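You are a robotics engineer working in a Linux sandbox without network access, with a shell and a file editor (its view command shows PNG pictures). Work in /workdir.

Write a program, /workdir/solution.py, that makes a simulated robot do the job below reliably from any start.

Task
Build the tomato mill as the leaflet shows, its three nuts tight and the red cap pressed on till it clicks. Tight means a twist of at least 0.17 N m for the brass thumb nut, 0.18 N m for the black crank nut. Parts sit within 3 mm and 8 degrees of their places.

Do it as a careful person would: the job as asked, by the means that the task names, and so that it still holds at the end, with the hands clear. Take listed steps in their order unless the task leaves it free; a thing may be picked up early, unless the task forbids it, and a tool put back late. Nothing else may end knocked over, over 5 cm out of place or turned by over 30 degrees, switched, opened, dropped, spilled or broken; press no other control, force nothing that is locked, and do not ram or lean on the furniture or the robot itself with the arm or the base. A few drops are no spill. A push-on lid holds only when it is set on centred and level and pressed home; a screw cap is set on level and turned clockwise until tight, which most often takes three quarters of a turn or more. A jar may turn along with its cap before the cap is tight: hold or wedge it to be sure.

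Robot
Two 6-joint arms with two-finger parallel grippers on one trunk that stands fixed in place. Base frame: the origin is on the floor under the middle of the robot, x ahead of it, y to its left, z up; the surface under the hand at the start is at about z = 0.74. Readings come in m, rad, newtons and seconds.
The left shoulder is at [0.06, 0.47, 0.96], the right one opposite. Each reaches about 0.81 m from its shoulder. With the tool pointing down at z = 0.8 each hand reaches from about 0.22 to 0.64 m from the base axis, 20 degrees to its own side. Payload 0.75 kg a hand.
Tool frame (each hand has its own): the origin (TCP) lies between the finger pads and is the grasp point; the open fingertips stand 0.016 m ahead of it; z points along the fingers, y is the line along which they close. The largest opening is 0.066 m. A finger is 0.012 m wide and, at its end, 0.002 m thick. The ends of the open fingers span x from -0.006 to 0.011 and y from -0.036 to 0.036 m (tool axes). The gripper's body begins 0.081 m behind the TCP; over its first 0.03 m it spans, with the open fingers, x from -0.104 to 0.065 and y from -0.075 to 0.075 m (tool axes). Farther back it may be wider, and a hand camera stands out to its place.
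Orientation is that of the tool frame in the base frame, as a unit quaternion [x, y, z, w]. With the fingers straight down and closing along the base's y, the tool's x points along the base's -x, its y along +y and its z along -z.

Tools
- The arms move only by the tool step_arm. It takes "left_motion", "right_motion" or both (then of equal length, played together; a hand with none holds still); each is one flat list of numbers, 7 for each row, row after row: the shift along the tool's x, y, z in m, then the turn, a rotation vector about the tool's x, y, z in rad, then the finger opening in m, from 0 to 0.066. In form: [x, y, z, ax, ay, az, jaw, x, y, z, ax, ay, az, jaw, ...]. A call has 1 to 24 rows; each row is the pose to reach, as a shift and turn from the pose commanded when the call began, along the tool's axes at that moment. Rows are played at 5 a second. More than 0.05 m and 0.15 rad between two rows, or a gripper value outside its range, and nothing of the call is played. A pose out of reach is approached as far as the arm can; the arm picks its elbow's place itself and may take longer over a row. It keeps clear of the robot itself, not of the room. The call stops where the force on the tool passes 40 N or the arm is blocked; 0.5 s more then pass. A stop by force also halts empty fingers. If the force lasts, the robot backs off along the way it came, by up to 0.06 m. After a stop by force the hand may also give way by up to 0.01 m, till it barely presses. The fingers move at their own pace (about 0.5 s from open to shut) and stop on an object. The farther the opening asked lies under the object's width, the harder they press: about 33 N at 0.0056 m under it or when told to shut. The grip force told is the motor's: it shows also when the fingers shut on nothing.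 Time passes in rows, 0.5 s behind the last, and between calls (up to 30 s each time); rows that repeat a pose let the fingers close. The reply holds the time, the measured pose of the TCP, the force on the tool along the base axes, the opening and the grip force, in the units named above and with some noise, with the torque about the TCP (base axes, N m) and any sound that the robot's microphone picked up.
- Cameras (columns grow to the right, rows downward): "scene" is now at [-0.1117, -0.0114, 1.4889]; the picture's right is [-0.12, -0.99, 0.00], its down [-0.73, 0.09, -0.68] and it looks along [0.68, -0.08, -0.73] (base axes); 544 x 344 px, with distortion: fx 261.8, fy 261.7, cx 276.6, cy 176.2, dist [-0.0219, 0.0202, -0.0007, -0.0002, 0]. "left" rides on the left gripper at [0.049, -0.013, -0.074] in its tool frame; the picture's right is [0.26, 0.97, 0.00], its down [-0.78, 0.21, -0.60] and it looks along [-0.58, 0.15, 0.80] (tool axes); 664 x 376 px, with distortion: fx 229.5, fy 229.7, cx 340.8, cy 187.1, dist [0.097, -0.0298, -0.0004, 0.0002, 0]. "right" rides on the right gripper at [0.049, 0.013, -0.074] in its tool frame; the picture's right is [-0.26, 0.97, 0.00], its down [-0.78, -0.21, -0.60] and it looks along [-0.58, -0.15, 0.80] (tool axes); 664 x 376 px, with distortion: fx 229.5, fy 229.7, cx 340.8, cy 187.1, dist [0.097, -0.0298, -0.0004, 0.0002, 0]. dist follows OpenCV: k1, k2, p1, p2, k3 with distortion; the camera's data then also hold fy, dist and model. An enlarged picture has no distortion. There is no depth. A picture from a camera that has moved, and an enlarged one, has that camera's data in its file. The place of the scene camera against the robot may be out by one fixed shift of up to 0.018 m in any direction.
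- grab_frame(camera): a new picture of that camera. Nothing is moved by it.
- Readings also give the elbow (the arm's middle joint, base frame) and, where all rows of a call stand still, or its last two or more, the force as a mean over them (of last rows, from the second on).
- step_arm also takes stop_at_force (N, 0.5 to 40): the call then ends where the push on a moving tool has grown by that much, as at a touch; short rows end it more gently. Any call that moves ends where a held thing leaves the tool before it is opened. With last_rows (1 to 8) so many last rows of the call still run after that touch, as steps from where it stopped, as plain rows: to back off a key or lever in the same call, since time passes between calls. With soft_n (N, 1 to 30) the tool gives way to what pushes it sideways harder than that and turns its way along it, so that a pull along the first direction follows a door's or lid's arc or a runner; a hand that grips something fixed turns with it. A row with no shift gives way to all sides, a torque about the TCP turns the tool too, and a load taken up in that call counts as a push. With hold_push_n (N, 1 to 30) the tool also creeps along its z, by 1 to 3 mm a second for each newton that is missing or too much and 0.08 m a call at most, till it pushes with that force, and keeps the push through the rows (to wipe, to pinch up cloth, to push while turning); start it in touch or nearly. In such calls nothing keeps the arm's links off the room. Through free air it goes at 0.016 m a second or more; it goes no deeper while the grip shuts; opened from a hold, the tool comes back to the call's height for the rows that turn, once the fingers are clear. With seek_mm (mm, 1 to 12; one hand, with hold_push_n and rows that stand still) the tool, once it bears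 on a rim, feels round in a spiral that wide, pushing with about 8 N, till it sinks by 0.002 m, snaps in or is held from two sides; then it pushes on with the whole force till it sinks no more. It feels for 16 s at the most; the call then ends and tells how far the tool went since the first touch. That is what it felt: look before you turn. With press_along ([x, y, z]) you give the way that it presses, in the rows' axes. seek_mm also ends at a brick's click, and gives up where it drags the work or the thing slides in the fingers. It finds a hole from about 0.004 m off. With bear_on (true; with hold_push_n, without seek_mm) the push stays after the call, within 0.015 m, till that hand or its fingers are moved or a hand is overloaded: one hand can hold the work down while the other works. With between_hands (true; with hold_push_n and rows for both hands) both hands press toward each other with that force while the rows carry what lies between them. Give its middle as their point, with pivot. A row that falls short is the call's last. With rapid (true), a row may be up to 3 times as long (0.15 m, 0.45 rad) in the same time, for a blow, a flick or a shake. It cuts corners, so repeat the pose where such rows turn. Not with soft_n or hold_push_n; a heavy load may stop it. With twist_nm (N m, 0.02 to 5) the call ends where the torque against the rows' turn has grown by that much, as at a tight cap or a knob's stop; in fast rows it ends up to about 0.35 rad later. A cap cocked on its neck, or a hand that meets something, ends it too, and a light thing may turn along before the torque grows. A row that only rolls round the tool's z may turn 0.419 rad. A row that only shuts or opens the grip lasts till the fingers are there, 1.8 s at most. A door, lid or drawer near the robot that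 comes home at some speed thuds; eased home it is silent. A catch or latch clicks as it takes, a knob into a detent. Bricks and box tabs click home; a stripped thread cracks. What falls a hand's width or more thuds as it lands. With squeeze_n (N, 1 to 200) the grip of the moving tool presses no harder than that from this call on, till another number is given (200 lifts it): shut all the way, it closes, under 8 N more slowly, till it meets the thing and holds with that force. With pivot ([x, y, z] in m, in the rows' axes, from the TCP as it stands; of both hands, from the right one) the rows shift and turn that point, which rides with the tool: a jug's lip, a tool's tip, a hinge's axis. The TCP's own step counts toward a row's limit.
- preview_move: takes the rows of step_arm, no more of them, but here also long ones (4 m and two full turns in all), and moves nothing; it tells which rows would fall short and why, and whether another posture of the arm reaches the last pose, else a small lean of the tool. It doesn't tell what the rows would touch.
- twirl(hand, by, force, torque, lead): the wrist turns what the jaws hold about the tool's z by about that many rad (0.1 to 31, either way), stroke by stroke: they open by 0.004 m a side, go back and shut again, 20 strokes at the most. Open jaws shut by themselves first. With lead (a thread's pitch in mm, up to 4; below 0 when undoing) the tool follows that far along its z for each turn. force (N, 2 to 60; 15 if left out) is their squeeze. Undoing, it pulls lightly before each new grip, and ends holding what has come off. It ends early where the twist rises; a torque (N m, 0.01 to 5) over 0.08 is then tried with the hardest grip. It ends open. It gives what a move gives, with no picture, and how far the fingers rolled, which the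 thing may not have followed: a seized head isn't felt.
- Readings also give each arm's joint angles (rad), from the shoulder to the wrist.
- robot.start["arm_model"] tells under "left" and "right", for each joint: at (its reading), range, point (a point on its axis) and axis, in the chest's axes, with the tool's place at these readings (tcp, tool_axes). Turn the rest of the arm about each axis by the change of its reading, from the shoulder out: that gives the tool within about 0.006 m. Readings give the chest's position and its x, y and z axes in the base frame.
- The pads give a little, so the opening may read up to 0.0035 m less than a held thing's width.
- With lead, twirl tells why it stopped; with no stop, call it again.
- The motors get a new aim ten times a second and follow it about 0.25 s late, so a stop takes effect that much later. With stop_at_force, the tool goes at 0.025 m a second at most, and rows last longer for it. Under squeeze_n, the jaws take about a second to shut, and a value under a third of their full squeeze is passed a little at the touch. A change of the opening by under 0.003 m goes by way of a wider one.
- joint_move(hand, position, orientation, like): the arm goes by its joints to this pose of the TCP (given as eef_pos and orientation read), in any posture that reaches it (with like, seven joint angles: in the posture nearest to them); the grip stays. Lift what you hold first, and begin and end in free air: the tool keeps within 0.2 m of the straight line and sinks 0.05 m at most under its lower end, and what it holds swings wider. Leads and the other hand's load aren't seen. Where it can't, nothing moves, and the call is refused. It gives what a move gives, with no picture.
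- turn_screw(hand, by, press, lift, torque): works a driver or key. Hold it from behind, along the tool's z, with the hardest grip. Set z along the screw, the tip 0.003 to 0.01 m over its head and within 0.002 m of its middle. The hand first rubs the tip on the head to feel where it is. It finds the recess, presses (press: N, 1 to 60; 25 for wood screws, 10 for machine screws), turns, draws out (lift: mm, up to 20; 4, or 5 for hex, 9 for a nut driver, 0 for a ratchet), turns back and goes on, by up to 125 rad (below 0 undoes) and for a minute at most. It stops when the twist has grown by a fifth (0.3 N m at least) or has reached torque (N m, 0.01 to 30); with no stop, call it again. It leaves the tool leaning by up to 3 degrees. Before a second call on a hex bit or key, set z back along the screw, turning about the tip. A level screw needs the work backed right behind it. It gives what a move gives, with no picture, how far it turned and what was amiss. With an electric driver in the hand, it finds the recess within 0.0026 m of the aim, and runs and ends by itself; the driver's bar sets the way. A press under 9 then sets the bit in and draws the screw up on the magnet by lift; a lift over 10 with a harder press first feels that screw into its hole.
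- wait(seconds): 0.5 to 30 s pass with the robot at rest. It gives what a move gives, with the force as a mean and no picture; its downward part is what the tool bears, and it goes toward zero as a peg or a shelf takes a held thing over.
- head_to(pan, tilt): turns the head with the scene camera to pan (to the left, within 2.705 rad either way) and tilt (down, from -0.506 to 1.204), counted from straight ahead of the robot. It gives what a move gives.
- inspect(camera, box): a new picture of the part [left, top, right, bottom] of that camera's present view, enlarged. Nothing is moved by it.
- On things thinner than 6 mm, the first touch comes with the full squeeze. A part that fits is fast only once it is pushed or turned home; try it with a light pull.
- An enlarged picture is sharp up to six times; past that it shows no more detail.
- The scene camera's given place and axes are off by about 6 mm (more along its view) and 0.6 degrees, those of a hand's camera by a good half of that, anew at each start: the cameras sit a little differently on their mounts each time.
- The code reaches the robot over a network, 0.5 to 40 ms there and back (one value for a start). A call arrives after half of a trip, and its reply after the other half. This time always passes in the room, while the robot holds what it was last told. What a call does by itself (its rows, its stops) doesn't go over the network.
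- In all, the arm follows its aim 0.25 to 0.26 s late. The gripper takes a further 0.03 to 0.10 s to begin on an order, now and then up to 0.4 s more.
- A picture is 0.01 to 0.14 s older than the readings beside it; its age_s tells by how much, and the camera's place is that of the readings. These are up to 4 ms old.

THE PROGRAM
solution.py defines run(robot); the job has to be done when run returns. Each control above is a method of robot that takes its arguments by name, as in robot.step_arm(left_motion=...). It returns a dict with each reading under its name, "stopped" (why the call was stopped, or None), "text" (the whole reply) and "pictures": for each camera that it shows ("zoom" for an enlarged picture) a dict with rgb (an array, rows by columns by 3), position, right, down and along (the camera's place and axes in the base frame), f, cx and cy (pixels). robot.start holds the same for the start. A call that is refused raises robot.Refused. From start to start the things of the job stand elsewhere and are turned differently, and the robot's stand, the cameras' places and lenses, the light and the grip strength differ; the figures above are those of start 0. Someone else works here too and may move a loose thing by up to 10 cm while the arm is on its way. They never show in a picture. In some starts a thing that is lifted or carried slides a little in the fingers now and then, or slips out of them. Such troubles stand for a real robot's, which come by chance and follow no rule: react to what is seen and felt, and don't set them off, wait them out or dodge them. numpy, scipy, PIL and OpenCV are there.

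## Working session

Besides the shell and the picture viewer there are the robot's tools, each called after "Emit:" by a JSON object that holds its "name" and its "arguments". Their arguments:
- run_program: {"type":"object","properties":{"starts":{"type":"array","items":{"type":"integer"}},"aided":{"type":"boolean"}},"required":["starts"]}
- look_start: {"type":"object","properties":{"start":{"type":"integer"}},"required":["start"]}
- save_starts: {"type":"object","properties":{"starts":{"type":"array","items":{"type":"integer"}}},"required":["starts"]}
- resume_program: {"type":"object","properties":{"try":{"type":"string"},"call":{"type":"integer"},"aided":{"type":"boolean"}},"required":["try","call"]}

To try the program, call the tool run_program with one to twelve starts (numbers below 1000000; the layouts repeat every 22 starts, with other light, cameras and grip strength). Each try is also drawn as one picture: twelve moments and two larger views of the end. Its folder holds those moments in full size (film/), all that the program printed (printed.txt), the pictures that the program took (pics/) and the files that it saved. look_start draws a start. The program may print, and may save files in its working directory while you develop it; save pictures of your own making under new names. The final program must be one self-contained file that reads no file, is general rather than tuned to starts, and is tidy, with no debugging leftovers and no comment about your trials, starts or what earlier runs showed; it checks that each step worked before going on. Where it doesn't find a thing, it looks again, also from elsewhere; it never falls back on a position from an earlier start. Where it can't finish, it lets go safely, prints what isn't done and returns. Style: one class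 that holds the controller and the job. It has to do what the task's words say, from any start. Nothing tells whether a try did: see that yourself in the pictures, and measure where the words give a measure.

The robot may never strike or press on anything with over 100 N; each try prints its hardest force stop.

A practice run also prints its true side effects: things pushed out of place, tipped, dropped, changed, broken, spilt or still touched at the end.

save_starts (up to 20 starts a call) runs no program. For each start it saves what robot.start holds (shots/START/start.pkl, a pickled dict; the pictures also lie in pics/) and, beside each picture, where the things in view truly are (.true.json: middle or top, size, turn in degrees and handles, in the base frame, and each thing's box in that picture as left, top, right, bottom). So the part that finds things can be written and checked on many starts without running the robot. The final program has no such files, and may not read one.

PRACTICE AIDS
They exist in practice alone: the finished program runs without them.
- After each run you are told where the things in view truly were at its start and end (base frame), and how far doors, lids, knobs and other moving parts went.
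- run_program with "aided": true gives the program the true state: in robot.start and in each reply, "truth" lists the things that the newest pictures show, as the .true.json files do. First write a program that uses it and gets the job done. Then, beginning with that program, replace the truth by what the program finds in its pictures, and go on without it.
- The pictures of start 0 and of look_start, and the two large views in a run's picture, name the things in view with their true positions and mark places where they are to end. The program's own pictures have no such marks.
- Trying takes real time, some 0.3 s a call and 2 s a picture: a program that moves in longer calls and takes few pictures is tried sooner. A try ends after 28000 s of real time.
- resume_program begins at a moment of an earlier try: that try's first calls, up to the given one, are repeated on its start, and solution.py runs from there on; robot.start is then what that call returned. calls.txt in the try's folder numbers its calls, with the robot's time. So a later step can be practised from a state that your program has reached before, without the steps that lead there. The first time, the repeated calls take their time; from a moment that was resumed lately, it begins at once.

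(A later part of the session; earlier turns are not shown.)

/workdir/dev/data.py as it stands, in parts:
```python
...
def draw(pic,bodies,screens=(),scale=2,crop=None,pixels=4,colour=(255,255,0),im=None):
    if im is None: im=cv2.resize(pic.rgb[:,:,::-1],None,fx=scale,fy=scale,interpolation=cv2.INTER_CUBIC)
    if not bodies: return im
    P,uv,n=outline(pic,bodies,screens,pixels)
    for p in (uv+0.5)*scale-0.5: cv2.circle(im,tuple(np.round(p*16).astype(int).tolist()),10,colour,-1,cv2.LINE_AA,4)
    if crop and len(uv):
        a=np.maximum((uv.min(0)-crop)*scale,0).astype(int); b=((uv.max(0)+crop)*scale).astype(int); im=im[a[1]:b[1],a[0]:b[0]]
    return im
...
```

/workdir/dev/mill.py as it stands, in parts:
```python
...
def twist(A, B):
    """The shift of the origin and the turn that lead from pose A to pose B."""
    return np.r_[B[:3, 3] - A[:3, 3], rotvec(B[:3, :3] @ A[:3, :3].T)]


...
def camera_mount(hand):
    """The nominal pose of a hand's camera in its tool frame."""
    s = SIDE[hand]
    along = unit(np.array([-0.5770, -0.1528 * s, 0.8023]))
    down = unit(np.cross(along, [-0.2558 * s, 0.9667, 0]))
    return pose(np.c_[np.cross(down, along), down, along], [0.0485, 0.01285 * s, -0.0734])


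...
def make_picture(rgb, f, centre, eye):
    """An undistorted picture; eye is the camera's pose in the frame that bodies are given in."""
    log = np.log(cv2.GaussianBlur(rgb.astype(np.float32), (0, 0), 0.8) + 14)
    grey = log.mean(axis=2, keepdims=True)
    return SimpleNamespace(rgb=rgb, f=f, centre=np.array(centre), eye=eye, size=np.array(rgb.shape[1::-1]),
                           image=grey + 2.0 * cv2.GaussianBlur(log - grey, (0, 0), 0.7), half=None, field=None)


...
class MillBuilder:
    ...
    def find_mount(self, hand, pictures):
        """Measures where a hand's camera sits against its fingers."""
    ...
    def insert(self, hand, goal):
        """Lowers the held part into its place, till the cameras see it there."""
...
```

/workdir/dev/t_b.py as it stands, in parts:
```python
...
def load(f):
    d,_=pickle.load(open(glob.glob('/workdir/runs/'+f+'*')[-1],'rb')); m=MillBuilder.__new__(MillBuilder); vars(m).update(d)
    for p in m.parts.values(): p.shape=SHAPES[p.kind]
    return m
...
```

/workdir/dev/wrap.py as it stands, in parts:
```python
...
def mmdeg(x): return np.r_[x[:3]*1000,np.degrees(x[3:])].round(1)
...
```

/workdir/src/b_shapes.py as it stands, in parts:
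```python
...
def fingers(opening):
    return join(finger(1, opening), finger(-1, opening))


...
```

```bash
cd /workdir; sed -n 1,150p runs/036_start45/log.txt | cut -c1-230; ls runs/036_start45/ov | head -60
```

```text
   0    0.0 survey
   2    4.1   sync [ 12.  -2.   3. -21.   5.  11.]
  23   36.0   sync [  1.  -4.   1.  -0. -12.   1.]
  68  100.3 lay_out
  68  100.3   move_aside bridge [361.4 -46.6 740. ]
  68  100.3     pick bridge right G(tilt 0.15)
  72  114.5       see r bridge*0 1.00/163 2.3 -2.5 0.5 -0.1 0.1 -0.2
  74  117.2       see r stand 0.78/129 ; bridge 1.00/163 ; bowl 0.77/57 1 1.8 -1.7 -0.2 0 -0.1
  76  118.6       see r bridge 0.99/157 
  76  118.6       settle 1 [0.8 1.  1.1 0.5 0.  0.1]
  78  121.9       settle 1 [-0.  -0.2  0.5  0.   0.1 -0.3]
  79  122.8       TROUBLE Astray the bridge is not between the fingers
  79  122.8 back_off left
  79  122.8 back_off right
  83  128.0 regain bridge
  88  132.3   examine bridge
  92  139.6     EXAMINED bridge ['0.99/317 a0.80'] [ 0. -0.  1.]
  92  139.6     see r bridge 0.99/319 0.7 -1.1 -1.1 0.2 -0.5 -0.1
  92  139.6   -> True
  92  139.6 lay_out
  92  139.6   move_aside bridge [361.5 -46.5 740. ]
  92  139.6     pick bridge right G(tilt 0.15)
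  96  147.0       see r bridge*0 1.00/123 
  98  149.7       see r stand 0.78/132 0.3 -1 0.5 -0.2 -0.2 0.2; bridge 1.00/124 ; bowl 0.75/57 1.2 1.5 -1.4 -0.2 0.1 -0.1
 100  151.2       see r bridge 0.99/158 
 100  151.2       settle 1 [ 1.1  0.5  0.8  0.5 -0.2 -0.2]
 101  153.2       settle 0 [-0.3 -0.7 -0.2 -0.2  0.2  0.2]
 102  154.2       TROUBLE Astray the bridge is not between the fingers
 102  154.2 back_off left
 102  154.2 back_off right
 106  159.4 regain bridge
 111  163.8   examine bridge
 115  171.1     EXAMINED bridge ['0.98/319 a0.79'] [ 0. -0.  1.]
 115  171.1     see r bridge 0.99/319 0.3 -1 -0.9 0.3 -0.4 -0.1
 115  171.1   -> True
 115  171.1 lay_out
 115  171.1   move_aside bridge [361.5 -46.5 740. ]
 115  171.1     pick bridge right G(tilt -0.20)
 119  178.3       see r bridge*0 1.00/122 
 121  180.9       see r stand 0.73/173 -0.2 -0.6 0.8 -0.3 -0 0.1; bridge 1.00/122 
 123  182.3       see r bridge 0.97/154 
 123  182.3       settle 1 [-0.2  0.5  0.4 -0.4 -0.2  0.1]
 125  185.6       settle 1 [-0.2 -0.3  0.8 -0.2  0.1  0. ]
 126  186.5       TROUBLE Astray the bridge is not between the fingers
 126  186.5 back_off left
 126  186.5 back_off right
 130  191.8 regain bridge
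 135  196.3   examine bridge
 139  203.7     EXAMINED bridge ['0.98/317 a0.79'] [ 0. -0.  1.]
 139  203.7     see r bridge 0.98/317 
 139  203.7   -> True
 139  203.7 lay_out
 139  203.7   move_aside first brass nut [361.5 -46.5 740. ]
 139  203.7     pick first brass nut left G(tilt 0.45)
 145  215.4       see l brass*0 0.84/135 0.4 0.8 -0.6 0.1 -0.1 -0
 147  217.9       see l brass 0.73/52 2 -0.6 -2.3 0 0 0; grip 0.69/26 -1.2 -0.1 1.1 -0.1 -0 -0.1
 148  217.9       TROUBLE Astray the first brass nut is not where it was
 148  217.9       see l NO brass 0.00/204 
 148  217.9 back_off left
 151  220.2 back_off right
 151  220.2 regain first brass nut
 156  224.5   examine first brass nut
 160  230.9     EXAMINED first brass nut ['0.82/137 a0.66', '0.58/143 a0.42', '0.43/215 a0.26', '0.51/218 a0.29'] [ 0. -0.  1.]
 160  230.9     see l brass 0.84/137 0.4 0.1 -2.2 -0.1 0 0
 160  230.9   -> True
 160  230.9 lay_out
 160  230.9   move_aside first brass nut [361.4 -46.5 740. ]
 160  230.9     pick first brass nut left G(tilt 0.30)
 164  236.7       see l brass*0 0.84/137 -1.7 -0.6 -0.2 -0.2 -0.1 0
 166  239.2       see l rotor 0.90/131 0.5 1.2 1.2 -0.1 0.1 0.2; brass 0.79/52 0.1 -0.4 -0.8 -0 -0 0
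 168  240.7       see l brass 0.82/206 
 168  240.7       settle 1 [ 0.3  0.8 -0.2 -0.3 -0.5  0. ]
 171  245.4       settle 2 [-0.3 -0.2  0.2 -0.   0.2 -0.3]
 174  248.9       see l brass*0 0.79/174 
 174  248.9     put_down left [553. 225. 740.] 0.0429
 178  254.9       see l brass*0 0.81/174 
 182  260.8       see l brass 0.82/200 1.1 0.4 -0.8 0 -0.2 -0
 182  260.8   -> True
 182  260.8   move_aside second brass nut [361.4 -46.5 740. ]
 182  260.8     pick second brass nut right G(tilt 0.45)
 188  271.1       see r brass*0 0.85/133 0.6 1.1 -0.1 0.1 -0 -0
 190  273.7       see r brass 0.75/51 1.8 0.8 -2.5 -0 0 -0
 192  275.2       see r brass 0.88/204 
 192  275.2       settle 1 [-0.1 -0.2  0.5 -0.1 -0.2  0.1]
 198  283.3       settle 5 [ 0.7 -0.   1.4 -0.1 -0.1 -0.1]
 199  284.2       TROUBLE Astray the second brass nut is not between the fingers
 199  284.2 back_off left
 199  284.2 back_off right
 203  289.1 regain second brass nut
 208  294.3   examine second brass nut
 212  301.0     EXAMINED second brass nut ['0.85/139 a0.66', '0.56/142 a0.45', '0.42/212 a0.29', '0.45/212 a0.27'] [ 0. -0.  1.]
 212  301.0     see r brass 0.83/139 0.2 0.3 -1.3 -0.1 -0.1 0
 212  301.0   -> True
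 212  301.0 lay_out
 212  301.0   move_aside second brass nut [361.4 -46.6 740. ]
 212  301.0     pick second brass nut right G(tilt 0.45)
 216  307.6       see r brass*0 0.86/133 0.4 -1 -0.2 0.1 -0.1 0
 218  310.1       see r brass 0.75/52 1.6 0.6 -2 -0 0 0
 220  311.6       see r brass 0.93/204 
 220  311.6       settle 1 [ 0.1  0.3 -0.   0.1 -0.1  0. ]
 222  314.7       settle 1 [-0.7 -0.5 -0.5 -0.2  0.2  0.1]
 223  315.6       TROUBLE Astray the second brass nut is not between the fingers
 223  315.6 back_off left
 223  315.6 back_off right
 227  320.8 regain second brass nut
 232  325.3   examine second brass nut
 236  332.6     EXAMINED second brass nut ['0.95/141 a0.66', '0.64/142 a0.48', '0.46/216 a0.26', '0.51/217 a0.31'] [-0. -0.  1.]
 236  332.6     see r brass 0.93/137 0.8 0.1 -2.2 -0.1 0.2 -0
 236  332.6   -> True
 236  332.6 lay_out
 236  332.6   move_aside second brass nut [361.4 -46.6 740. ]
 236  332.6     pick second brass nut right G(tilt 1.00)
 240  340.5       see r brass*0 0.92/106 -1.4 -0.6 -1 -0.2 0.3 0.1
 242  343.0       see r brass 0.92/49 2.1 0.4 -1.1 0 0.1 -0
 244  344.5       see r brass 0.90/233 -3.2 -0.9 1.8 -0.1 0.4 0
 244  344.5       settle 1 [-0.5 -0.4 -0.8 -0.1 -0.1 -0. ]
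 245  346.2       settle 0 [-0.1  0.5  0.5  0.3  0.1  0.1]
 246  347.2       TROUBLE Astray the second brass nut is not between the fingers
 246  347.2 back_off left
 246  347.2 back_off right
 250  352.1 regain second brass nut
 255  358.0   examine second brass nut
 259  372.8     EXAMINED second brass nut ['0.86/134 a0.67', '0.55/141 a0.47', '0.45/211 a0.26', '0.45/211 a0.33'] [ 0. -0.  1.]
 259  372.8     see r brass 0.86/134 0.1 -0.1 -2.4 -0.1 0 -0
 259  372.8   -> True
 259  372.8 lay_out
 259  372.8   move_aside grip [361.4 -46.6 740. ]
 259  372.8   -> False
 259  372.8   move_aside grip [361.4 -46.6 740. ]
 259  372.8   -> False
 259  372.8   move_aside grip [361.4 -46.6 740. ]
 259  372.8   -> False
 259  372.8   drag_stand [361.4 -46.6 740. ]
 263  385.6     see r stand*0 0.91/619 -2.2 0.4 -0.7 -0.1 0.1 -0.3
 265  388.8     see r stand 0.90/619 ; hopper 0.87/39 ; crank 0.74/58 1.3 -1.7 -0.6 -0 0 0; black 0.79/38 1.5 -2.2 0 -0 -0 0; brass 0.62/34 ; grip 0.76/38 3.6 0.6 -1.1 0 -0 0
 267  390.3     see r stand 0.91/754 -0.6 0.7 0.8 0.1 0.1 0.1
 267  390.3     settle 1 [ 0.1 -1.  -0.6 -0.   0.1  0.1]
 268  392.0     settle 0 [-0.1 -0.4  0.6  0.1 -0.1 -0.1]
 276  399.3     ! stopped in row 1 (right hand): the held thing left the tool; the commanded pose is now the measured one []
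 277  400.1     HAUL right [-78.  62.  -0.] -0,0,-0|50|9,-4 -2,0,-0|62|8,-14 -3,0,-0|80|12,-11 -9,3,-0|84|9,-12 -13,5,0|85|17,-4 -35,27,3|42|3,1 -53,45,4|0|3,-1
 280  403.8     TROUBLE Astray the stand is not where it was pulled to
 280  403.8     see r NO stand 0.94/449 31.2 -43 -0.6 -0.1 -0.1 -7.1
 280  403.8 back_off left
 280  403.8 back_off right
 283  406.6 regain stand
 288  412.1   examine stand
 292  418.9     EXAMINED stand ['0.91/517 a0.73'] [-0.  0.  1.]
 292  418.9     see r stand 0.91/517 
 292  418.9   -> True
 292  418.9 lay_out
0072_right.jpg
0073_right.jpg
0075_right.jpg
0092_right.jpg
0096_right.jpg
0097_right.jpg
0099_right.jpg
0115_right.jpg
0119_right.jpg
0120_right.jpg
0122_right.jpg
0139_right.jpg
0145_left.jpg
0146_left.jpg
0148_left.jpg
0160_left.jpg
0164_left.jpg
0165_left.jpg
0167_left.jpg
0174_left.jpg
0177_left.jpg
0182_left.jpg
0188_right.jpg
0189_right.jpg
0191_right.jpg
0212_right.jpg
0216_right.jpg
0217_right.jpg
0219_right.jpg
0236_right.jpg
0240_right.jpg
0241_right.jpg
0243_right.jpg
0259_right.jpg
0263_right.jpg
0264_right.jpg
0266_right.jpg
0280_right.jpg
0292_right.jpg
0296_right.jpg
0297_right.jpg
0299_right.jpg
0325_right.jpg
0329_right.jpg
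0330_right.jpg
0332_right.jpg
0350_right.jpg
0356_left.jpg
0357_left.jpg
0359_left.jpg
0366_left.jpg
0370_scene.jpg
0374_right.jpg
0375_left.jpg
0376_left.jpg
0377_scene.jpg
0378_right.jpg
0380_left.jpg
0381_scene.jpg
0382_right.jpg
```

```bash
cd /workdir; python - <<'E'
import pickle
tr=pickle.load(open('runs/036_start45/trace.pkl','rb'))
for n,k,aims,r in tr:
    if n in (77,78,79,80,101,102,126,171,172,173,198,199,200,223,246,268,269,270,271) or 436<n<450 or 620<n<628:
        print(n,k,'L %.4f %.1f  R %.4f %.1f'%(r['left_opening'],r['left_grip_force'],r['right_opening'],r['right_grip_force']), r['right_eef_pos'])
E
cat src/d_grasps.py | sed -n 1,110p; cat runs/036_start45/calls.txt | sed -n 76,82p | cut -c1-200
```

```text
77 {} L 0.0661 0.0  R 0.0420 0.1 [0.3065, -0.1276, 0.7668]
78 {} L 0.0661 0.2  R 0.0420 0.0 [0.3062, -0.1268, 0.7672]
79 {} L 0.0661 0.1  R 0.0000 18.8 [0.3064, -0.1271, 0.7672]
80 {} L 0.0661 0.1  R 0.0000 18.1 [0.3064, -0.1271, 0.7672]
101 {} L 0.0661 0.0  R 0.0415 0.0 [0.3059, -0.1271, 0.7666]
102 {} L 0.0661 0.1  R 0.0000 19.9 [0.3064, -0.1265, 0.7665]
126 {} L 0.0661 0.0  R 0.0000 19.0 [0.3082, -0.1179, 0.7691]
171 {} L 0.0429 0.0  R 0.0661 0.0 [0.2624, -0.4806, 1.056]
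172 {} L 0.0235 25.1  R 0.0661 0.1 [0.2624, -0.4807, 1.056]
173 {} L 0.0235 25.0  R 0.0661 0.1 [0.2624, -0.4807, 1.0561]
198 {} L 0.0426 0.0  R 0.0429 0.0 [0.6202, -0.1389, 0.7677]
199 {} L 0.0426 0.1  R 0.0000 19.7 [0.6199, -0.1384, 0.7678]
200 {} L 0.0426 0.1  R 0.0000 19.6 [0.6198, -0.1385, 0.7678]
223 {} L 0.0426 0.1  R 0.0000 19.5 [0.6295, -0.1337, 0.7663]
246 {} L 0.0426 0.0  R 0.0000 19.6 [0.6783, -0.0935, 0.7613]
268 {} L 0.0426 0.1  R 0.0354 0.0 [0.4205, -0.0473, 0.8036]
269 {} L 0.0426 0.1  R 0.0145 24.6 [0.4201, -0.045, 0.8038]
270 {} L 0.0426 0.1  R 0.0148 25.2 [0.42, -0.0447, 0.8037]
271 {} L 0.0426 0.1  R 0.0148 24.9 [0.4179, -0.0445, 0.8037]
437 {} L 0.0296 0.0  R 0.0658 0.0 [0.3782, -0.221, 0.8713]
438 {'hand': 'left', 'position': [0.26151927885050197, 0.4807676516941341, 1.05669373129055], 'like': [-0.05363933342809191, -0.5603758066336428, 0.0, 2.0967547839542227, 0.0002605060055444852, 1.550135146018235, -0.005148505246615509], 'orientation': [-0.024232950415620312, 0.9993270374347334, 0.0006790744100556753, 0.0275277173775544]} L 0.0296 0.1  R 0.0658 0.0 [0.3782, -0.221, 0.8713]
439 {} L 0.0296 0.0  R 0.0287 0.1 [0.3782, -0.221, 0.8713]
440 {} L 0.0296 0.1  R 0.0287 0.0 [0.3528, -0.3142, 0.8676]
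441 {'hand': 'right', 'position': [0.354673732146613, -0.31163078258225796, 0.8759901717841525], 'like': [0.6987545696283924, 0.22252092567454212, 0.0, 1.9898117296468882, -0.3828270667037309, 1.1569282151592284, 0.7600921158143474], 'orientation': [-0.06584453420766126, 0.9778612855589705, -0.19686243810791668, 0.026400454203297345]} L 0.0296 0.2  R 0.0287 0.0 [0.3529, -0.3146, 0.8678]
444 {} L 0.0296 0.1  R 0.0287 0.0 [0.3529, -0.325, 0.8341]
446 {} L 0.0296 0.1  R 0.0287 0.1 [0.3526, -0.3282, 0.8261]
447 {} L 0.0296 0.0  R 0.0287 0.1 [0.3526, -0.3324, 0.8156]
448 {} L 0.0296 0.1  R 0.0035 24.9 [0.3525, -0.3329, 0.8157]
449 {} L 0.0296 0.0  R 0.0035 25.3 [0.3517, -0.3335, 0.8552]
623 {} L 0.0293 0.1  R 0.0420 0.1 [0.3028, -0.1658, 0.7822]
625 {} L 0.0293 0.1  R 0.0420 0.1 [0.3042, -0.1629, 0.7756]
626 {} L 0.0293 0.0  R 0.0420 0.0 [0.3035, -0.1564, 0.7654]
627 {} L 0.0293 0.1  R 0.0000 19.4 [0.3035, -0.1569, 0.7652]
# ---------------------------------------------------------------- grasps

# pose: the tool in the part's frame; final: good enough to mount the part with, not just to move it.
Grasp = namedtuple('Grasp', 'pose width opening tilt final cost')
Transfer = namedtuple('Transfer', 'cost hand grasp turn')
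TILTS = (0.0, 0.15, 0.3, 0.45, 0.6, 0.7, 0.8, 0.9, 1.0, 1.1, -0.2)
EASY_MARGINS = np.array([0.2, 0.2, 0.45, 0.5, 0.53, 0.6, 0.2, 0.2, 0.3, 0.5, 0.15, 0.6])
LEAST_MARGINS = np.tile([0.06, 0.02, 0.05, 0.1, 0.04, 0.08], 2)
STAND_OFF, LIFT = 0.055, 0.04


def pinch(point, azimuth, tilt, lean=0.0, depth=6.0, floor=1.5):
    """The tool's pose with its pads on a point (mm) at depth behind the tips, and the tips above floor."""
    R = rot_z(azimuth) @ rot_x(lean) @ rot_y(np.pi - tilt)
    p = np.array(point, float) - R @ [np.clip(8 * abs(tilt), 0, 3), 0, 16 - depth]
    lowest = min((p + R @ [x, 0, 16])[2] for x in (-1, 8.6))
    return pose(R, (p + max(0.0, floor - lowest) * Z) * MM)


def grasps(kind):
    """The ways to take a part that stands upright."""
    found = []

    def add(point, width, azimuths=(0.0,), steepest=0.8, room=18, cost=0.0, **how):
        for azimuth, tilt in product(azimuths, TILTS):
            found.append(Grasp(pinch(rot_z(azimuth) @ point if 'lean' in how else point, azimuth, tilt, **how),
                               width * MM, (width + room) * MM, tilt, abs(tilt) <= steepest, cost + 1.5 * tilt ** 2))

    if kind == 'bowl':
        for s in (1, -1):
            add((0, 56.5 * s, 43), 4, room=26, lean=-0.29 * s, depth=8)
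    elif kind == 'hopper':
        for s, azimuth in product((1, -1), (-0.6, -0.3, 0.0, 0.3, 0.6)):
            add((0, 68.2 * s, 56), 3, [azimuth], room=26, cost=azimuth ** 2, lean=-0.38 * s, depth=9)
    elif kind == 'sieve':
        add((0, 0, 13), 16, steepest=0.3, depth=7, floor=5)
    elif kind == 'rotor':
        add((0, 0, 60), 10.8, np.arange(6) * np.pi / 12, depth=9)
    elif kind == 'bridge':
        for x in (-40, 0, 25, 60):
            add((x, 0, 5), 24, cost=((x - 25) / 60) ** 2, depth=4)
        for lean in (-0.12, 0.12):
            add((0, 0, 7), 24, steepest=-1, cost=2.0, lean=lean, depth=4)
    elif kind == 'crank':
        add((24, 0, 5), 20, [np.pi], depth=4)
        add((28, 0, 5), 20, [0.0], cost=0.5, depth=4)
        add((PIN, 0, 32), 8.9, np.arange(24) * np.pi / 12, cost=2.0, depth=8)
    elif kind == 'grip':
        add((0, 0, 21), 25, depth=8)
        add((0, 0, 29), 24, steepest=-1, cost=1.0, depth=5)
    elif kind == 'cap':
        add((0, 0, 8), 17.3, steepest=0.45, floor=2.5)
    else:
        add((0, 0, 8.8), 24.9 if kind == 'brass' else 27.5, steepest=0, floor=2.5)
    return found


def rests(kind):
    """The ways in which a part can come to lie on the table: upright first, then on its side, then upside down."""
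    found = []
    for R in [np.eye(3)] + FALLS.get(kind, []):
        points = edges(SHAPES[kind], R.T @ (9 * Y), MM)[0]
        found.append(pose(R, -(points @ R[2]).min() * Z) if found else np.eye(4))
    return found


def rest_of(kind, T):
    return min(rests(kind), key=lambda rest: 5 * abs(rest[2, 2] - T[2, 2]) + norm(rest[2, :3] - T[2, :3]))


def turning_grasps(kind, rest, goal):
    """The ways to take a part that lies in one rest with which it can be put down in another."""
    point, width = WAISTS[kind]
    ways = [Grasp(inv(rest) @ pinch(apply(rest, np.array(point) * MM) / MM, azimuth, tilt, depth=4), width * MM,
                  (width + 16) * MM, tilt, False, 0.0) for azimuth in (0, np.pi) for tilt in np.arange(-9, 12) * 0.1]
    balls = np.vstack([FINGER_BALLS, BODY_BALLS])
    return [way for way in ways if all(
        np.all(apply(T @ way.pose, balls[:, :3])[:, 2] > balls[:, 3]) for T in (rest, goal))]


def backed(T, far=STAND_OFF):
    """Where one or many tool poses are come to from: back along the fingers, or more steeply if they slant much."""
    back = -T[..., :3, 2]
    rise = np.clip((0.8 - back[..., 2:]) * 6, 0, 1.2) * (back[..., 2:] > 0.45)
    moved = np.array(T)
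    moved[..., :3, 3] += far * unit(back + rise * Z)
    return moved


def finger_balls():
    """Balls (x, y, z, radius in mm) that fill one finger, counted from its pad."""
    balls = []
    for t, count in ((0.025, 3), (0.12, 3), (0.24, 3), (0.38, 3), (0.56, 3), (0.8, 3), (1.1, 2), (1.4, 2)):
        r = 0.8 + 10.1 * t
        balls += [(x, 1.0 + 15.9 * t, 16 - 60 * t, r) for x in np.linspace(r - 1 - 21.5 * t, 8.6 + 12.2 * t - r, count)]
    return np.array(balls)


FINGER_BALLS = finger_balls() * MM
BODY_BALLS = np.array([(x, y, -97, 16) for x in (-21, 6) for y in np.linspace(-61, 61, 7)]
                      + [(x, 0, z, 26) for x in (-42, -62, -82) for z in (-102, -130)]
                      + [(46, y, z, 23) for y in (-16, 16) for z in (-90, -112)]
                      + [(0, 0, z, 42) for z in (-135, -165, -200)]) * MM
DECK = block([(x, y, z) for x in (-300, 175) for y in (-700, 700) for z in (0, 833)])


def nimbleness(radius):
    """The gaps round the fingertips' small balls count for more: they are led more closely."""
    return np.clip(6 * MM / radius, 1, 5)

76 118.6 s step_arm
77 120.6 s step_arm
78 121.9 s step_arm
79 122.8 s step_arm
80 123.6 s step_arm
81 124.3 s joint_move
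82 125.3 s step_arm
```

```bash
cd /workdir; cat dev/t_b.py; cd dev; python - <<'E'
from t_b import *
import glob
for f in sorted(glob.glob('/workdir/runs/03[16]_start*/ck_00*_survey.pkl')):
    d,extra=pickle.load(open(f,'rb'))
    s=f.split('/')[3]
    for h,a in d['arms'].items():
        M=camera_mount(h); tw=twist(M,a.mount)
        s+=' | %s %s cam %s'%(h[0],np.r_[tw[:3]*1000,np.degrees(tw[3:])].round(1), (M[:3,:3].T@tw[:3]*1000).round(1))
    print(s)
E
```

```text
import sys; sys.path.insert(0,'/workdir/dev')
from wrap import *
def load(f):
    d,_=pickle.load(open(glob.glob('/workdir/runs/'+f+'*')[-1],'rb')); m=MillBuilder.__new__(MillBuilder); vars(m).update(d)
    for p in m.parts.values(): p.shape=SHAPES[p.kind]
    return m
if __name__=='__main__':
  m=load('031_start32/ck_*lay_out'); b=m.parts['bridge']; print(b.pose)
  for hand in SIDE:
    for g in grasps('bridge'):
        if g.tilt not in (0,0.15,0.3): continue
        for T in b.pose@spins(np.pi):
            paths,c=m.ease(hand,T,[g],LIFT)
            if np.isfinite(c[0]): print(hand,(g.pose[:3,3]*1000).round(),g.tilt,'%.2f'%g.pose[1,2],'%.1f'%c[0],(1000*m.clearance(hand,paths[0],g.opening,[])).round(1),(1000*m.clearance(hand,paths[0],g.opening,m.obstacles(b))).round(1))
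031_start17 | l [-1.4 -4.3  3.2 -0.  -0.  -0.1] cam [-4.5 -1.8  2.7] | r [ 1.1  2.5 -2.4  0.3 -0.   0.4] cam [ 2.2  0.1 -2.9]
031_start19 | l [ 2.  -0.4 -3.5 -0.   0.  -0. ] cam [ 0.1  0.4 -4.1] | r [ 0.4  0.  -3.   0.1  0.1  0.1] cam [-0.1  1.5 -2.6]
031_start24 | l [ 1.3  4.   2.8 -0.   0.1 -0.4] cam [ 4.2 -1.9  2.1] | r [-1.3  3.5 -1.2 -0.1 -0.2  0.2] cam [ 3.8  1.  -0.7]
031_start25 | l [ 1.  -1.4 -0.4 -0.5 -0.1 -0.3] cam [-1.1 -0.9 -1.1] | r [1.4 0.3 2.4 0.1 0.3 0.4] cam [-0.  -2.6  1.1]
031_start26 | l [ 1.8 -1.8 -5.1 -0.3 -0.1  0.3] cam [-1.3  1.3 -5.5] | r [-1.8  0.9  2.4  0.1 -0.1 -0.1] cam [ 1.3 -0.2  2.9]
031_start29 | l [ 3.7 -0.2 -1.7 -0.2  0.  -0.2] cam [ 0.7 -2.  -3.5] | r [-2.3  2.3  6.7  0.1  0.   0.3] cam [ 2.9 -2.6  6.3]
031_start30 | l [-3.7 -0.4  1.8  0.3 -0.3 -0.2] cam [-1.3  1.7  3.5] | r [-0.3  3.1  1.   0.1  0.3 -0.1] cam [ 3.1 -1.   0.5]
031_start31 | l [-0.5  2.7 -4.3 -0.5  0.  -0.1] cam [ 2.4  3.6 -2.8] | r [ 1.  -2.4 -0.4 -0.2 -0.1  0.1] cam [-2.6 -0.1 -0.5]
031_start32 | l [-2.7 -0.1  3.2 -0.3 -0.  -0. ] cam [-0.8  0.2  4.1] | r [-0.7 -0.6  2.4  0.2 -0.1 -0.1] cam [-0.4 -0.8  2.5]
031_start33 | l [-4.2  2.5  4.5 -0.1  0.2  0. ] cam [1.3 1.1 6.4] | r [ 2.8 -0.9 -2.  -0.2  0.1  0.1] cam [-1.5 -0.8 -3.1]
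031_start35 | l [ 0.8 -0.1 -2.5 -0.2  0.4 -0.4] cam [ 0.1  0.9 -2.5] | r [-0.2  3.7 -0.3  0.4 -0.2 -0. ] cam [ 3.6 -0.4 -0.7]
031_start36 | l [-5.1  1.8 -0.2 -0.3  0.   0. ] cam [0.4 4.4 3.1] | r [ 3.7 -0.6 -4.2  0.1  0.2  0.1] cam [-1.5 -0.3 -5.4]
036_start20 | l [-2.6  2.8  3.3  0.1  0.2 -0.2] cam [2.1 0.6 4.6] | r [ 3.2  4.8 -5.7 -0.2 -0.2  0.2] cam [ 3.8 -0.  -7.1]
036_start21 | l [-2.4  2.6  1.7 -0.7  0.  -0.1] cam [1.9 1.4 3.2] | r [ 1.7  1.5  1.4 -0.   0.1 -0.1] cam [ 1.  -2.5 -0.1]
036_start37 | l [-0.4  4.8 -3.6 -0.4  0.2 -0.2] cam [ 4.5  3.5 -1.9] | r [2.4 1.8 1.2 0.  0.1 0.4] cam [ 1.1 -3.  -0.7]
036_start40 | l [-1.1 -0.3  2.4 -0.3 -0.2  0.1] cam [-0.5 -0.6  2.6] | r [-6.5 -2.   4.5 -0.1 -0.1 -0.1] cam [-0.2  2.8  7.6]
036_start44 | l [ 1.2  2.2 -2.6 -0.4  0.5 -0.4] cam [ 2.4  1.  -2.4] | r [ 2.7  2.2 -2.  -0.1  0.6  0. ] cam [ 1.4 -1.3 -3.5]
036_start45 | l [ 0.2  1.  -2.  -0.2  0.1 -0.5] cam [ 1.   1.2 -1.6] | r [-7.1 -5.7 -1.  -0.1  0.  -0.7] cam [-3.7  7.3  4.2]
036_start49 | l [-2.7 -5.2 -0.5 -0.3 -0.2  0. ] cam [-5.7  1.3  0.4] | r [-4.7  1.8  3.2  0.  -0.1 -0. ] cam [2.9 1.4 5. ]
036_start50 | l [ 0.9 -0.9  0.2 -0.4 -0.  -0. ] cam [-0.7 -1.  -0.5] | r [-1.1 -3.5  1.9  0.5 -0.4  0.1] cam [-3.1  0.4  2.7]
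036_start54 | l [-1.9 -1.4 -1.   0.1  0.1  0.1] cam [-1.8  1.8  0.1] | r [-0.1  0.2 -1.8  0.2  0.2  0.4] cam [ 0.2  1.1 -1.4]
036_start56 | l [ 0.6 -5.5 -1.1  0.   0.  -0. ] cam [-5.1 -1.  -2. ] | r [-0.9 -2.7  0.8  0.   0.1  0.1] cam [-2.3  0.7  1.6]
036_start57 | l [-1.7  0.1  2.5 -0.1 -0.1 -0.2] cam [-0.3 -0.1  3. ] | r [ 0.5 -0.3 -4.6  0.1  0.1  0.4] cam [-0.4  2.4 -3.9]
036_start60 | l [-0.5 -1.9 -1.6 -0.2 -0.2 -0.1] cam [-1.9  0.9 -1.3] | r [ 0.7  0.  -4.9  0.1 -0.  -0.1] cam [-0.1  2.4 -4.3]
```

View /workdir/runs/036_start45/ov/0075_right.jpg

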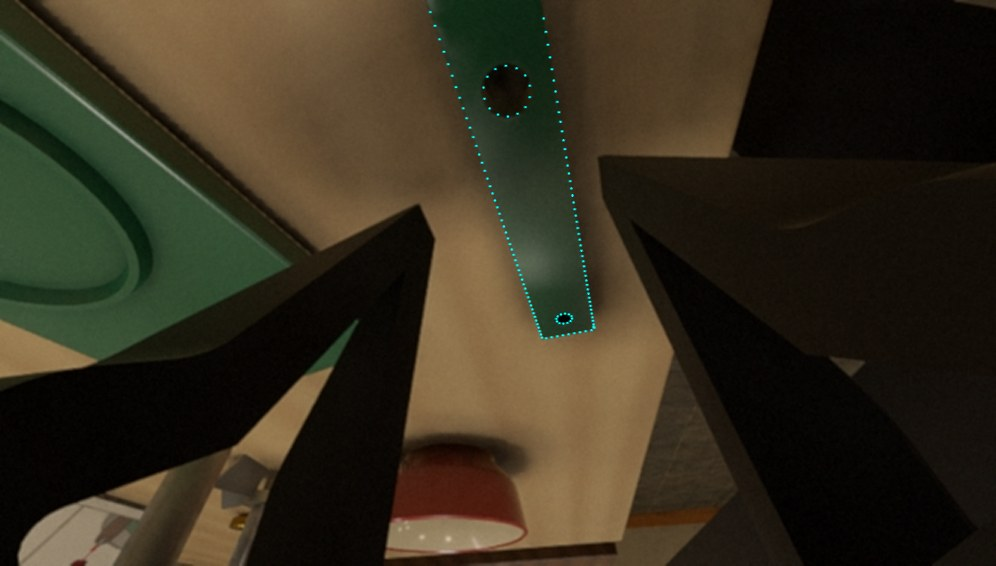

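```bash
cd /workdir; cat src/c_vision.py; grep -n "def fingers" -A28 src/b_shapes.py; grep -n "def camera_mount" -A10 src/*.py; cat dev/data.py | head -70; ls runs/036_start45/pics | head -40; ls dev
```

```text
# ---------------------------------------------------------------- pictures
# A body is a pair of a shape and its pose. Screens are bodies that only hide others.

def make_picture(rgb, f, centre, eye):
    """An undistorted picture; eye is the camera's pose in the frame that bodies are given in."""
    log = np.log(cv2.GaussianBlur(rgb.astype(np.float32), (0, 0), 0.8) + 14)
    grey = log.mean(axis=2, keepdims=True)
    return SimpleNamespace(rgb=rgb, f=f, centre=np.array(centre), eye=eye, size=np.array(rgb.shape[1::-1]),
                           image=grey + 2.0 * cv2.GaussianBlur(log - grey, (0, 0), 0.7), half=None, field=None)


def halved(picture):
    if picture.half is None:
        picture.half = make_picture(cv2.pyrDown(picture.rgb), picture.f / 2, picture.centre / 2, None)
    picture.half.eye = picture.eye
    return picture.half


def project(picture, P):
    C = apply(inv(picture.eye), P)
    return picture.centre + picture.f * C[..., :2] / np.maximum(C[..., 2:], 1e-4), C[..., 2]


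def on_plane(picture, uv, z):
    """Where the rays through the pixels uv meet the level plane at height z."""
    ray = ((np.asarray(uv) - picture.centre) / picture.f) @ picture.eye[:3, :2].T + picture.eye[:3, 2]
    return picture.eye[:3, 3] + ray * (z - picture.eye[2, 3]) / np.minimum(ray[..., 2:], -1e-3)


def outline(picture, bodies, screens=(), pixels=5.0, margin=3):
    """The bodies' visible edge points: in space, in the picture, and their normals there."""
    eye, found = picture.eye[:3, 3], []
    for shape, T in bodies:
        local = apply(inv(T), eye)
        depth = max(0.05, min(norm(P[0] - local) for P, _ in shape.curves))
        P, tangent = edges(shape, local, pixels * depth / picture.f)
        found.append((apply(T, P), tangent @ T[:3, :3].T))
    P, tangent = (np.vstack(x) for x in zip(*found))
    uv, depth = project(picture, P)
    along = (project(picture, P + 1e-4 * tangent)[0] - uv) * depth[:, None] / (1e-4 * picture.f)
    keep = (depth > 0.02) & np.all((uv > margin) & (uv < picture.size - 1 - margin), axis=1) & (norm(along) > 0.25)
    for group, slack in ((bodies, 0.2 * MM), (screens, -1.0 * MM)):
        for shape, T in group:
            if keep.any():
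                keep[keep] = ~hidden(shape, apply(inv(T), P[keep]), apply(inv(T), eye), slack)
    return P[keep], uv[keep], unit(along[keep])[:, ::-1] * [1, -1]


def steps_across(picture, uv, normal, reach=7):
    """Strength and sub-pixel offset of the picture's edges along each normal."""
    s = np.arange(-reach - 2, reach + 3)
    line, side = uv[:, None] + s[:, None] * normal[:, None], (normal[:, ::-1] * [1, -1])[:, None]
    profile = sum(cv2.remap(picture.image, (line + k * side).astype(np.float32), None, cv2.INTER_LINEAR,
                            borderMode=cv2.BORDER_REPLICATE) for k in (-1.5, 0, 1.5)) / 3
    slope = norm(profile[:, 2:] - profile[:, :-2])
    a, b, c = slope[:, :-2], slope[:, 1:-1], slope[:, 2:]
    peak, strength = (b > a) & (b >= c), np.maximum(b - 0.035, 0)
    offset = s[2:-2] + np.where(peak, 0.5 * (a - c) / np.minimum(a - 2 * b + c, -1e-9), 0)
    return np.where(peak, strength / (strength + 0.1), 0), offset


Fit = namedtuple('Fit', 'move information share count')


def fit(pictures, bodies, pivot, prior, screens=(), reaches=(6, 4, 3, 2), start=np.zeros(6)):
    """Moves the bodies as one, about the pivot, till their edges meet those of the pictures.

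    prior is the covariance of the move. share tells how many of the count edge points were met."""
    move, stiffness = np.array(start, float), np.linalg.inv(prior)
    for reach in reaches:
        moved, terms = [(shape, nudged(T, move, pivot)) for shape, T in bodies], []
        scale = 2 ** max(0, int(np.ceil(np.log2(reach / 6))))
        for picture in pictures:
            for _ in range(scale.bit_length() - 1):
                picture = halved(picture)
            P, uv, normal = outline(picture, moved, screens)
            if len(P) >= 4:
                C = apply(inv(picture.eye), P)
                slope = np.c_[normal, -(normal * C[:, :2]).sum(1) / C[:, 2]] * (picture.f / C[:, 2:])
                slope = slope @ picture.eye[:3, :3].T
                terms.append((np.c_[slope, np.cross(P - pivot - move[:3], slope)], *steps_across(picture, uv, normal)))
        if not terms:
            if scale > 1:
                continue
            return Fit(np.zeros(6), np.zeros((6, 6)), 0.0, 0)
        J, strength, offset = (np.vstack(x) for x in zip(*terms))
        step, each = np.zeros(6), np.arange(len(J))
        for width in reach / scale * np.array([1.0, 0.8, 0.6, 0.5, 0.5]):
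            miss = offset - (J @ step)[:, None]
            score = strength * np.exp(-0.5 * (miss / width) ** 2)
            best = each, score.argmax(axis=1)
            weight = score[best] / (1 + (miss[best] / width) ** 2)
            information = J.T @ (J * weight[:, None])
            step = np.linalg.solve(information + stiffness, J.T @ (weight * offset[best]) - stiffness @ move)
        move = np.r_[move[:3] + step[:3], rotvec(rot(step[3:]) @ rot(move[3:]))]
    met = (np.abs(miss[best]) < np.maximum(1.2, 0.27 * MM * norm(J[:, :3]))) & (strength[best] > 0.2)
    return Fit(move, information, float(met.mean()), len(J))


def directions(picture):
    """The picture's edge directions as doubled angles, saturating with contrast."""
    if picture.field is None:
        gx, gy = (cv2.Sobel(picture.image, cv2.CV_32F, i, 1 - i, scale=0.25) for i in (1, 0))
        xx, yy, xy = (gx * gx).sum(2), (gy * gy).sum(2), (gx * gy).sum(2)
        picture.field = cv2.GaussianBlur(np.dstack([xx - yy, 2 * xy]) / (xx + yy + 0.15 ** 2)[..., None], (0, 0), 1.0)
    return picture.field


def doubled(normal):
    return np.c_[normal[:, 0] ** 2 - normal[:, 1] ** 2, 2 * normal[:, 0] * normal[:, 1]]


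def agreement(picture, bodies, screens=()):
    """How well the picture's edges run along the bodies' outline, from -1 to 1."""
    _, uv, normal = outline(picture, bodies, screens, pixels=2.5)
    u, v = np.round(uv).astype(int).T
    return float((directions(picture)[v, u] * doubled(normal)).sum() / max(len(uv), 8))


def slide(picture, bodies, reach, screens=(), count=3):
    """The best scores and shifts, in pixels and within reach, of the bodies' outline over the picture."""
    uv, scale = outline(picture, bodies, margin=-reach)[1], 1
    while len(uv) and np.ptp(uv, axis=0).max() / scale > 130 and scale < 4:
        picture, scale = halved(picture), 2 * scale
    reach = int(reach / scale) + 1
    _, uv, normal = outline(picture, bodies, screens, pixels=2.5, margin=-reach // 2)
    if len(uv) < 4:
        return []
    cell, pad = np.round(uv).astype(int), 2 * reach + 2
    low = cell.min(axis=0)
    template = np.zeros((*(np.ptp(cell, axis=0) + 1)[::-1], 2), np.float32)
    np.add.at(template, (cell[:, 1] - low[1], cell[:, 0] - low[0]), doubled(normal) / len(uv))
    u, v = low + pad - reach
    window = np.pad(directions(picture), ((pad, pad), (pad, pad), (0, 0)))[
        v:v + template.shape[0] + 2 * reach, u:u + template.shape[1] + 2 * reach]
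    score = cv2.matchTemplate(window, template, cv2.TM_CCORR)
    v, u = np.nonzero(score >= cv2.dilate(score, np.ones((5, 5), np.uint8)))
    return [(score[v[i], u[i]], (np.array([u[i], v[i]]) - reach) * scale) for i in np.argsort(-score[v, u])[:count]]


def surprise(found, prior):
    return found.move @ np.linalg.solve(prior, found.move)


def merit(found, prior):
    return found.share - 0.003 * surprise(found, prior)


def match(picture, bodies, pivot, prior, screens=(), count=3):
    """Like fit, but first searches the picture as far as the prior allows."""
    uv, depth = project(picture, pivot)
    gain = np.c_[np.eye(2), -(uv - picture.centre) / picture.f] @ picture.eye[:3, :3].T * picture.f / max(depth, 0.02)
    blur = gain @ prior[:3, :3] @ gain.T + np.eye(2)
    reach = min(3.0 * np.sqrt(np.linalg.eigvalsh(blur)[1]), 150)
    starts = [np.zeros(2)] + [by for _, by in slide(picture, bodies, int(reach), screens, count)] * bool(reach > 5)
    size = max(norm(apply(T, P) - pivot).max() for shape, T in bodies for P, _ in shape.curves)
    swing = 2.5 * np.sqrt(np.trace(prior[3:, 3:])) * size * picture.f / max(depth, 0.02)
    reaches = [(5, 4, 3, 2, 2)] + [(r, r / 2, r / 2, 6, 4, 3, 2, 2) for r in (12, 24, 48) if r < 1.5 * swing]
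    fits = [fit([picture], bodies, pivot, prior, screens, steps, prior[:, :3] @ gain.T @ np.linalg.solve(blur, by))
            for by in starts for steps in reaches]
    return max(fits, key=lambda found: merit(found, prior))


84:def fingers(opening):
85-    return join(finger(1, opening), finger(-1, opening))
86-
87-
88-SHAPES = {
89-    'stand': join(prism(rounded(-114.3, 114.3, 59.3, 24.9), 0, 13), post(STUD), post(-STUD),
90-                  lathe([(43.3, 13), (41.2, 17.5), (37.6, 13)], rims=(0, 1, 2))),
91-    'bowl': lathe([(0, 3.7), (32, 3.7), (48, 22), (57.4, 51.4), (61, 51.8), (52, 22), (33, 0)], rims=(1, 3, 4)),
92-    'hopper': join(tab(1), tab(-1),
93-                   lathe([(41.6, 0), (41.6, 2.9), (48.1, 2.9), (48.1, 10), (70.1, 65.8), (73.7, 65.8), (50.6, 10),
94-                          (50.6, 0), (41.6, 0)], rims=(1, 2, 4, 5), flanks=(5,))),
95-    'sieve': lathe([(46.9, 0), (46.9, 2.3), (8, 2.3), (8, 20), (3.6, 20), (0, 20)], rims=(1, 2, 3, 4), flanks=(2,)),
96-    'rotor': join(lathe([(0, 19), (12.6, 19), (12.6, 24), (5.4, 24), (5.4, 71.9), (0, 71.9)], 0, (2, 4), (1, 3)),
97-                  prism(oblong(-3.4, 3.4, 3.4), 71.9, 79.8, uprights=True),
98-                  lathe([(3, 79.8), (3, 91), (2, 92), (0, 92)], rims=(2,), flanks=(0,)),
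99-                  *(blade(k * np.pi / 2) for k in range(4))),
100-    'bridge': join(prism(oblong(-105.7, 105.7, 11.9), 0, 9.2, foot=True, uprights=True),
101-                   circle(5.9, 9.5), circle(3.4, 9.5, STUD), circle(3.4, 9.5, -STUD)),
102-    'crank': join(prism(rounded(-11.5, 67.8, 10, 7.6), 0, 8.8, foot=True),
103-                  curve(at_height(oblong(-3.8, 3.8, 3.8), 8.8), True),
104-                  lathe([(4.43, 8.8), (4.43, 45.6), (3.1, 45.6), (3.1, 53.9), (2.1, 54.9), (0, 54.9)],
105-                        PIN, (0, 1, 4), (0, 2))),
106-    'grip': lathe([(0, 0), (9.95, 0), (12.4, 9), (12.7, 18), (12.4, 27), (9.95, 36), (5.85, 36), (0, 36)],
107-                  rims=(1, 5, 6), flanks=(1, 2, 3, 4)),
108-    'brass': nut(12.6, 11.7, 13),
109-    'black': nut(14.0, 13.35, 14),
110-    'cap': lathe([(0, 0), (3.7, 0), (8.67, 0), (8.67, 12.85), (8, 14), (0, 14)], rims=(1, 2, 3), flanks=(2,)),
111-}
112-
src/a_geometry.py:190:def camera_mount(hand):
src/a_geometry.py-191-    """The nominal pose of a hand's camera in its tool frame."""
src/a_geometry.py-192-    s = SIDE[hand]
src/a_geometry.py-193-    along = unit(np.array([-0.5770, -0.1528 * s, 0.8023]))
src/a_geometry.py-194-    down = unit(np.cross(along, [-0.2558 * s, 0.9667, 0]))
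src/a_geometry.py-195-    return pose(np.c_[np.cross(down, along), down, along], [0.0485, 0.01285 * s, -0.0734])
src/a_geometry.py-196-
src/a_geometry.py-197-
import sys,pickle,json,glob; sys.path.insert(0,'/workdir/dev'); sys.path.insert(0,'/workdir')
from mill import *
import mill
from mont import mont
np.set_printoptions(linewidth=220,suppress=True,precision=2)
NAMES={'tomato mill stand':'stand','sauce bowl':'bowl','mill hopper':'hopper','sieve disc':'sieve','mill rotor':'rotor','mill bridge':'bridge','mill crank':'crank','wooden grip':'grip','brass thumb nut':'brass','black crank nut':'black','red grip cap':'cap'}
def truth_parts(things):
    out=[]
    for t in things:
        if t['name'] in NAMES:
            n=NAMES[t['name']]; T=pose(rot_z(np.radians(t['yaw'])),[*t['centre'][:2],0.74])
            if n=='crank': T=T@shift([-0.0275,0,0])
            out.append((n,T))
    return out
def survey(s):
    D=pickle.load(open(f'/workdir/runs/011_start{s}/survey.pkl','rb')); P=[]
    for d in D['pics']:
        p=make_picture(d['rgb'],d['f'],d['centre'],d['eye']); vars(p).update(d); p.screens=[]; P.append(p)
    return P,truth_parts(D['truth']),D
STARTS=[1,2,4,6,7,8,9,11,12,13,14,15]
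def draw(pic,bodies,screens=(),scale=2,crop=None,pixels=4,colour=(255,255,0),im=None):
    if im is None: im=cv2.resize(pic.rgb[:,:,::-1],None,fx=scale,fy=scale,interpolation=cv2.INTER_CUBIC)
    if not bodies: return im
    P,uv,n=outline(pic,bodies,screens,pixels)
    for p in (uv+0.5)*scale-0.5: cv2.circle(im,tuple(np.round(p*16).astype(int).tolist()),10,colour,-1,cv2.LINE_AA,4)
    if crop and len(uv):
        a=np.maximum((uv.min(0)-crop)*scale,0).astype(int); b=((uv.max(0)+crop)*scale).astype(int); im=im[a[1]:b[1],a[0]:b[0]]
    return im
def fitsize(im,w,h):
    k=min(w/im.shape[1],h/im.shape[0]); return cv2.resize(im,None,fx=k,fy=k,interpolation=cv2.INTER_AREA if k<1 else cv2.INTER_CUBIC)
000_left.json
000_left.png
000_right.json
000_right.png
000_scene.json
000_scene.png
007_zoom.json
007_zoom.png
008_zoom.json
008_zoom.png
009_zoom.json
009_zoom.png
010_zoom.json
010_zoom.png
014_zoom.json
014_zoom.png
017_zoom.json
017_zoom.png
021_zoom.json
021_zoom.png
025_zoom.json
025_zoom.png
028_zoom.json
028_zoom.png
032_zoom.json
032_zoom.png
036_zoom.json
036_zoom.png
049_zoom.json
049_zoom.png
053_zoom.json
053_zoom.png
056_zoom.json
056_zoom.png
060_zoom.json
060_zoom.png
063_zoom.json
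063_zoom.png
067_zoom.json
067_zoom.png
006_start0.pkl
006_start10.pkl
006_start3.pkl
006_start8.pkl
007_start16.pkl
007_start18.pkl
__pycache__
ba.py
c1.py
ctl.py
d1.py
d2.py
d3.py
data.py
dims.json
drv.py
ed.py
fall.py
full.py
h1.py
h2.py
k1.py
k2.py
k3.py
k4.py
k5.py
k6.py
k7.py
k8.py
k9.py
kin.py
logs.py
mill.py
p1.py
p2.py
p3.py
p4.py
p5.py
pack.py
play.py
play2.py
play3.py
plot.py
pp.sh
r1.py
r2.py
shapes.py
smoke.py
smoke_patch.py
t1.py
t2.py
t3.py
t4.py
t5.py
t6.py
t7.py
t_b.py
t_b2.py
t_cen.py
t_ex.py
t_ex2.py
t_ex3.py
t_ex4.py
t_sinks.py
t_turn.py
t_yaw.py
u1.py
u2.py
u3.py
u4.py
u5.py
u6.py
u7.py
u8.py
u9.py
vis.py
wrap.py
```

```bash
cd /workdir; sed -n 60,86p src/b_shapes.py; cat runs/036_start45/pics/049_zoom.json; cat > dev/t_mount.py <<'E'
import sys; sys.path.insert(0,'/workdir/dev')
from t_b import *
from PIL import Image
def pic(f):
    j=json.load(open(f[:-3]+'json')); p=make_picture(np.array(Image.open(f).convert('RGB')),j['f'],(j['cx'],j['cy']),None); return p
def seen(run):
    fs=sorted(glob.glob('/workdir/runs/%s/pics/*_zoom.png'%run))[4:18]
    return {'left':[pic(f) for f in fs[:7]],'right':[pic(f) for f in fs[7:]]}
if __name__=='__main__':
    run=sys.argv[1]; m=load(run+'/ck_00*_survey'); S=seen(run); ims=[]
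    for h in SIDE:
        old=m.arms[h].mount; m.arms[h].opening=0.066
        share=m.find_mount(h,S[h]); print(h,share,mmdeg(twist(old,m.arms[h].mount)))
        for p in S[h][:2]:
            p.eye=m.arms[h].mount; ims.append(draw(p,[(fingers(0.066),np.eye(4))],scale=1.5,pixels=6))
    cv2.imwrite('/workdir/v/m.jpg',np.vstack([np.hstack(ims[:2]),np.hstack(ims[2:])]))
E
cd dev; python t_mount.py 036_start45
```

```text
    return join(block(np.vstack([at_height(corners, 63.3), at_height(corners, 65.8)])),
                curve(at_height(corners, 65.8)), circle(3.65, 65.8, STUD * s))


def blade(a):
    low = np.array([(12, 0, 0), (44.1, 0, 0)]) @ rot_z(a).T
    top = at_height(oblong(12, 44.3, 0.9), 20.3) @ rot_z(a + 0.368).T
    return join(block(np.vstack([low, top])), curve(top[[1, 0, 3, 2]]), curve([low[1], (top[0] + top[3]) / 2]))


def nut(r, top, height):
    return lathe([(0, 1.2), (3.1, 1.2), (4.4, 0), (8, 0), (8, 3), (r, 4.1), (r, height - 1), (top, height),
                  (3.05, height), (0, height)], rims=(1, 2, 3, 4, 5, 7, 8), flanks=(3, 5))


def finger(s, opening):
    tip = np.array([(-1, 0.2, 16), (8.6, 0.2, 16), (8.6, 1.85, 16), (-1, 1.85, 16)])
    run = np.array([(-22.5, 6, -44), (20.8, 6, -44), (20.8, 27.8, -44), (-22.5, 27.8, -44)]) - tip
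    bulge = np.array([(x, y, z) for x, z in ((21, -48), (28, -57), (30, -62), (29, -69), (20, -73)) for y in (0, 30)])
    body, bulge, edge = ((P + [0, opening / 2 / MM, 0]) * [1, s, 1] for P in (
        np.vstack([tip, tip + 1.4 * run]), bulge, np.vstack([tip[0] + 0.9 * run[0], tip[:3], tip[2] + 0.7 * run[2]])))
    return join(block(body), block(bulge), curve(edge))


def fingers(opening):
    return join(finger(1, opening), finger(-1, opening))

{"position": [0.2185, -0.443, 1.0778], "right": [-0.4163, 0.8754, 0.246], "down": [0.5587, 0.0329, 0.8287], "along": [0.7173, 0.4824, -0.5027], "f": 241.0, "cx": 343.2, "cy": 187.1, "age_s": 0.043}left 0.9968017057569296 [-0.1  0.   0.2 -0.  -0.   0. ]
right 0.6539235412474849 [-0.  -0.   0.1 -0.  -0.  -0. ]
```

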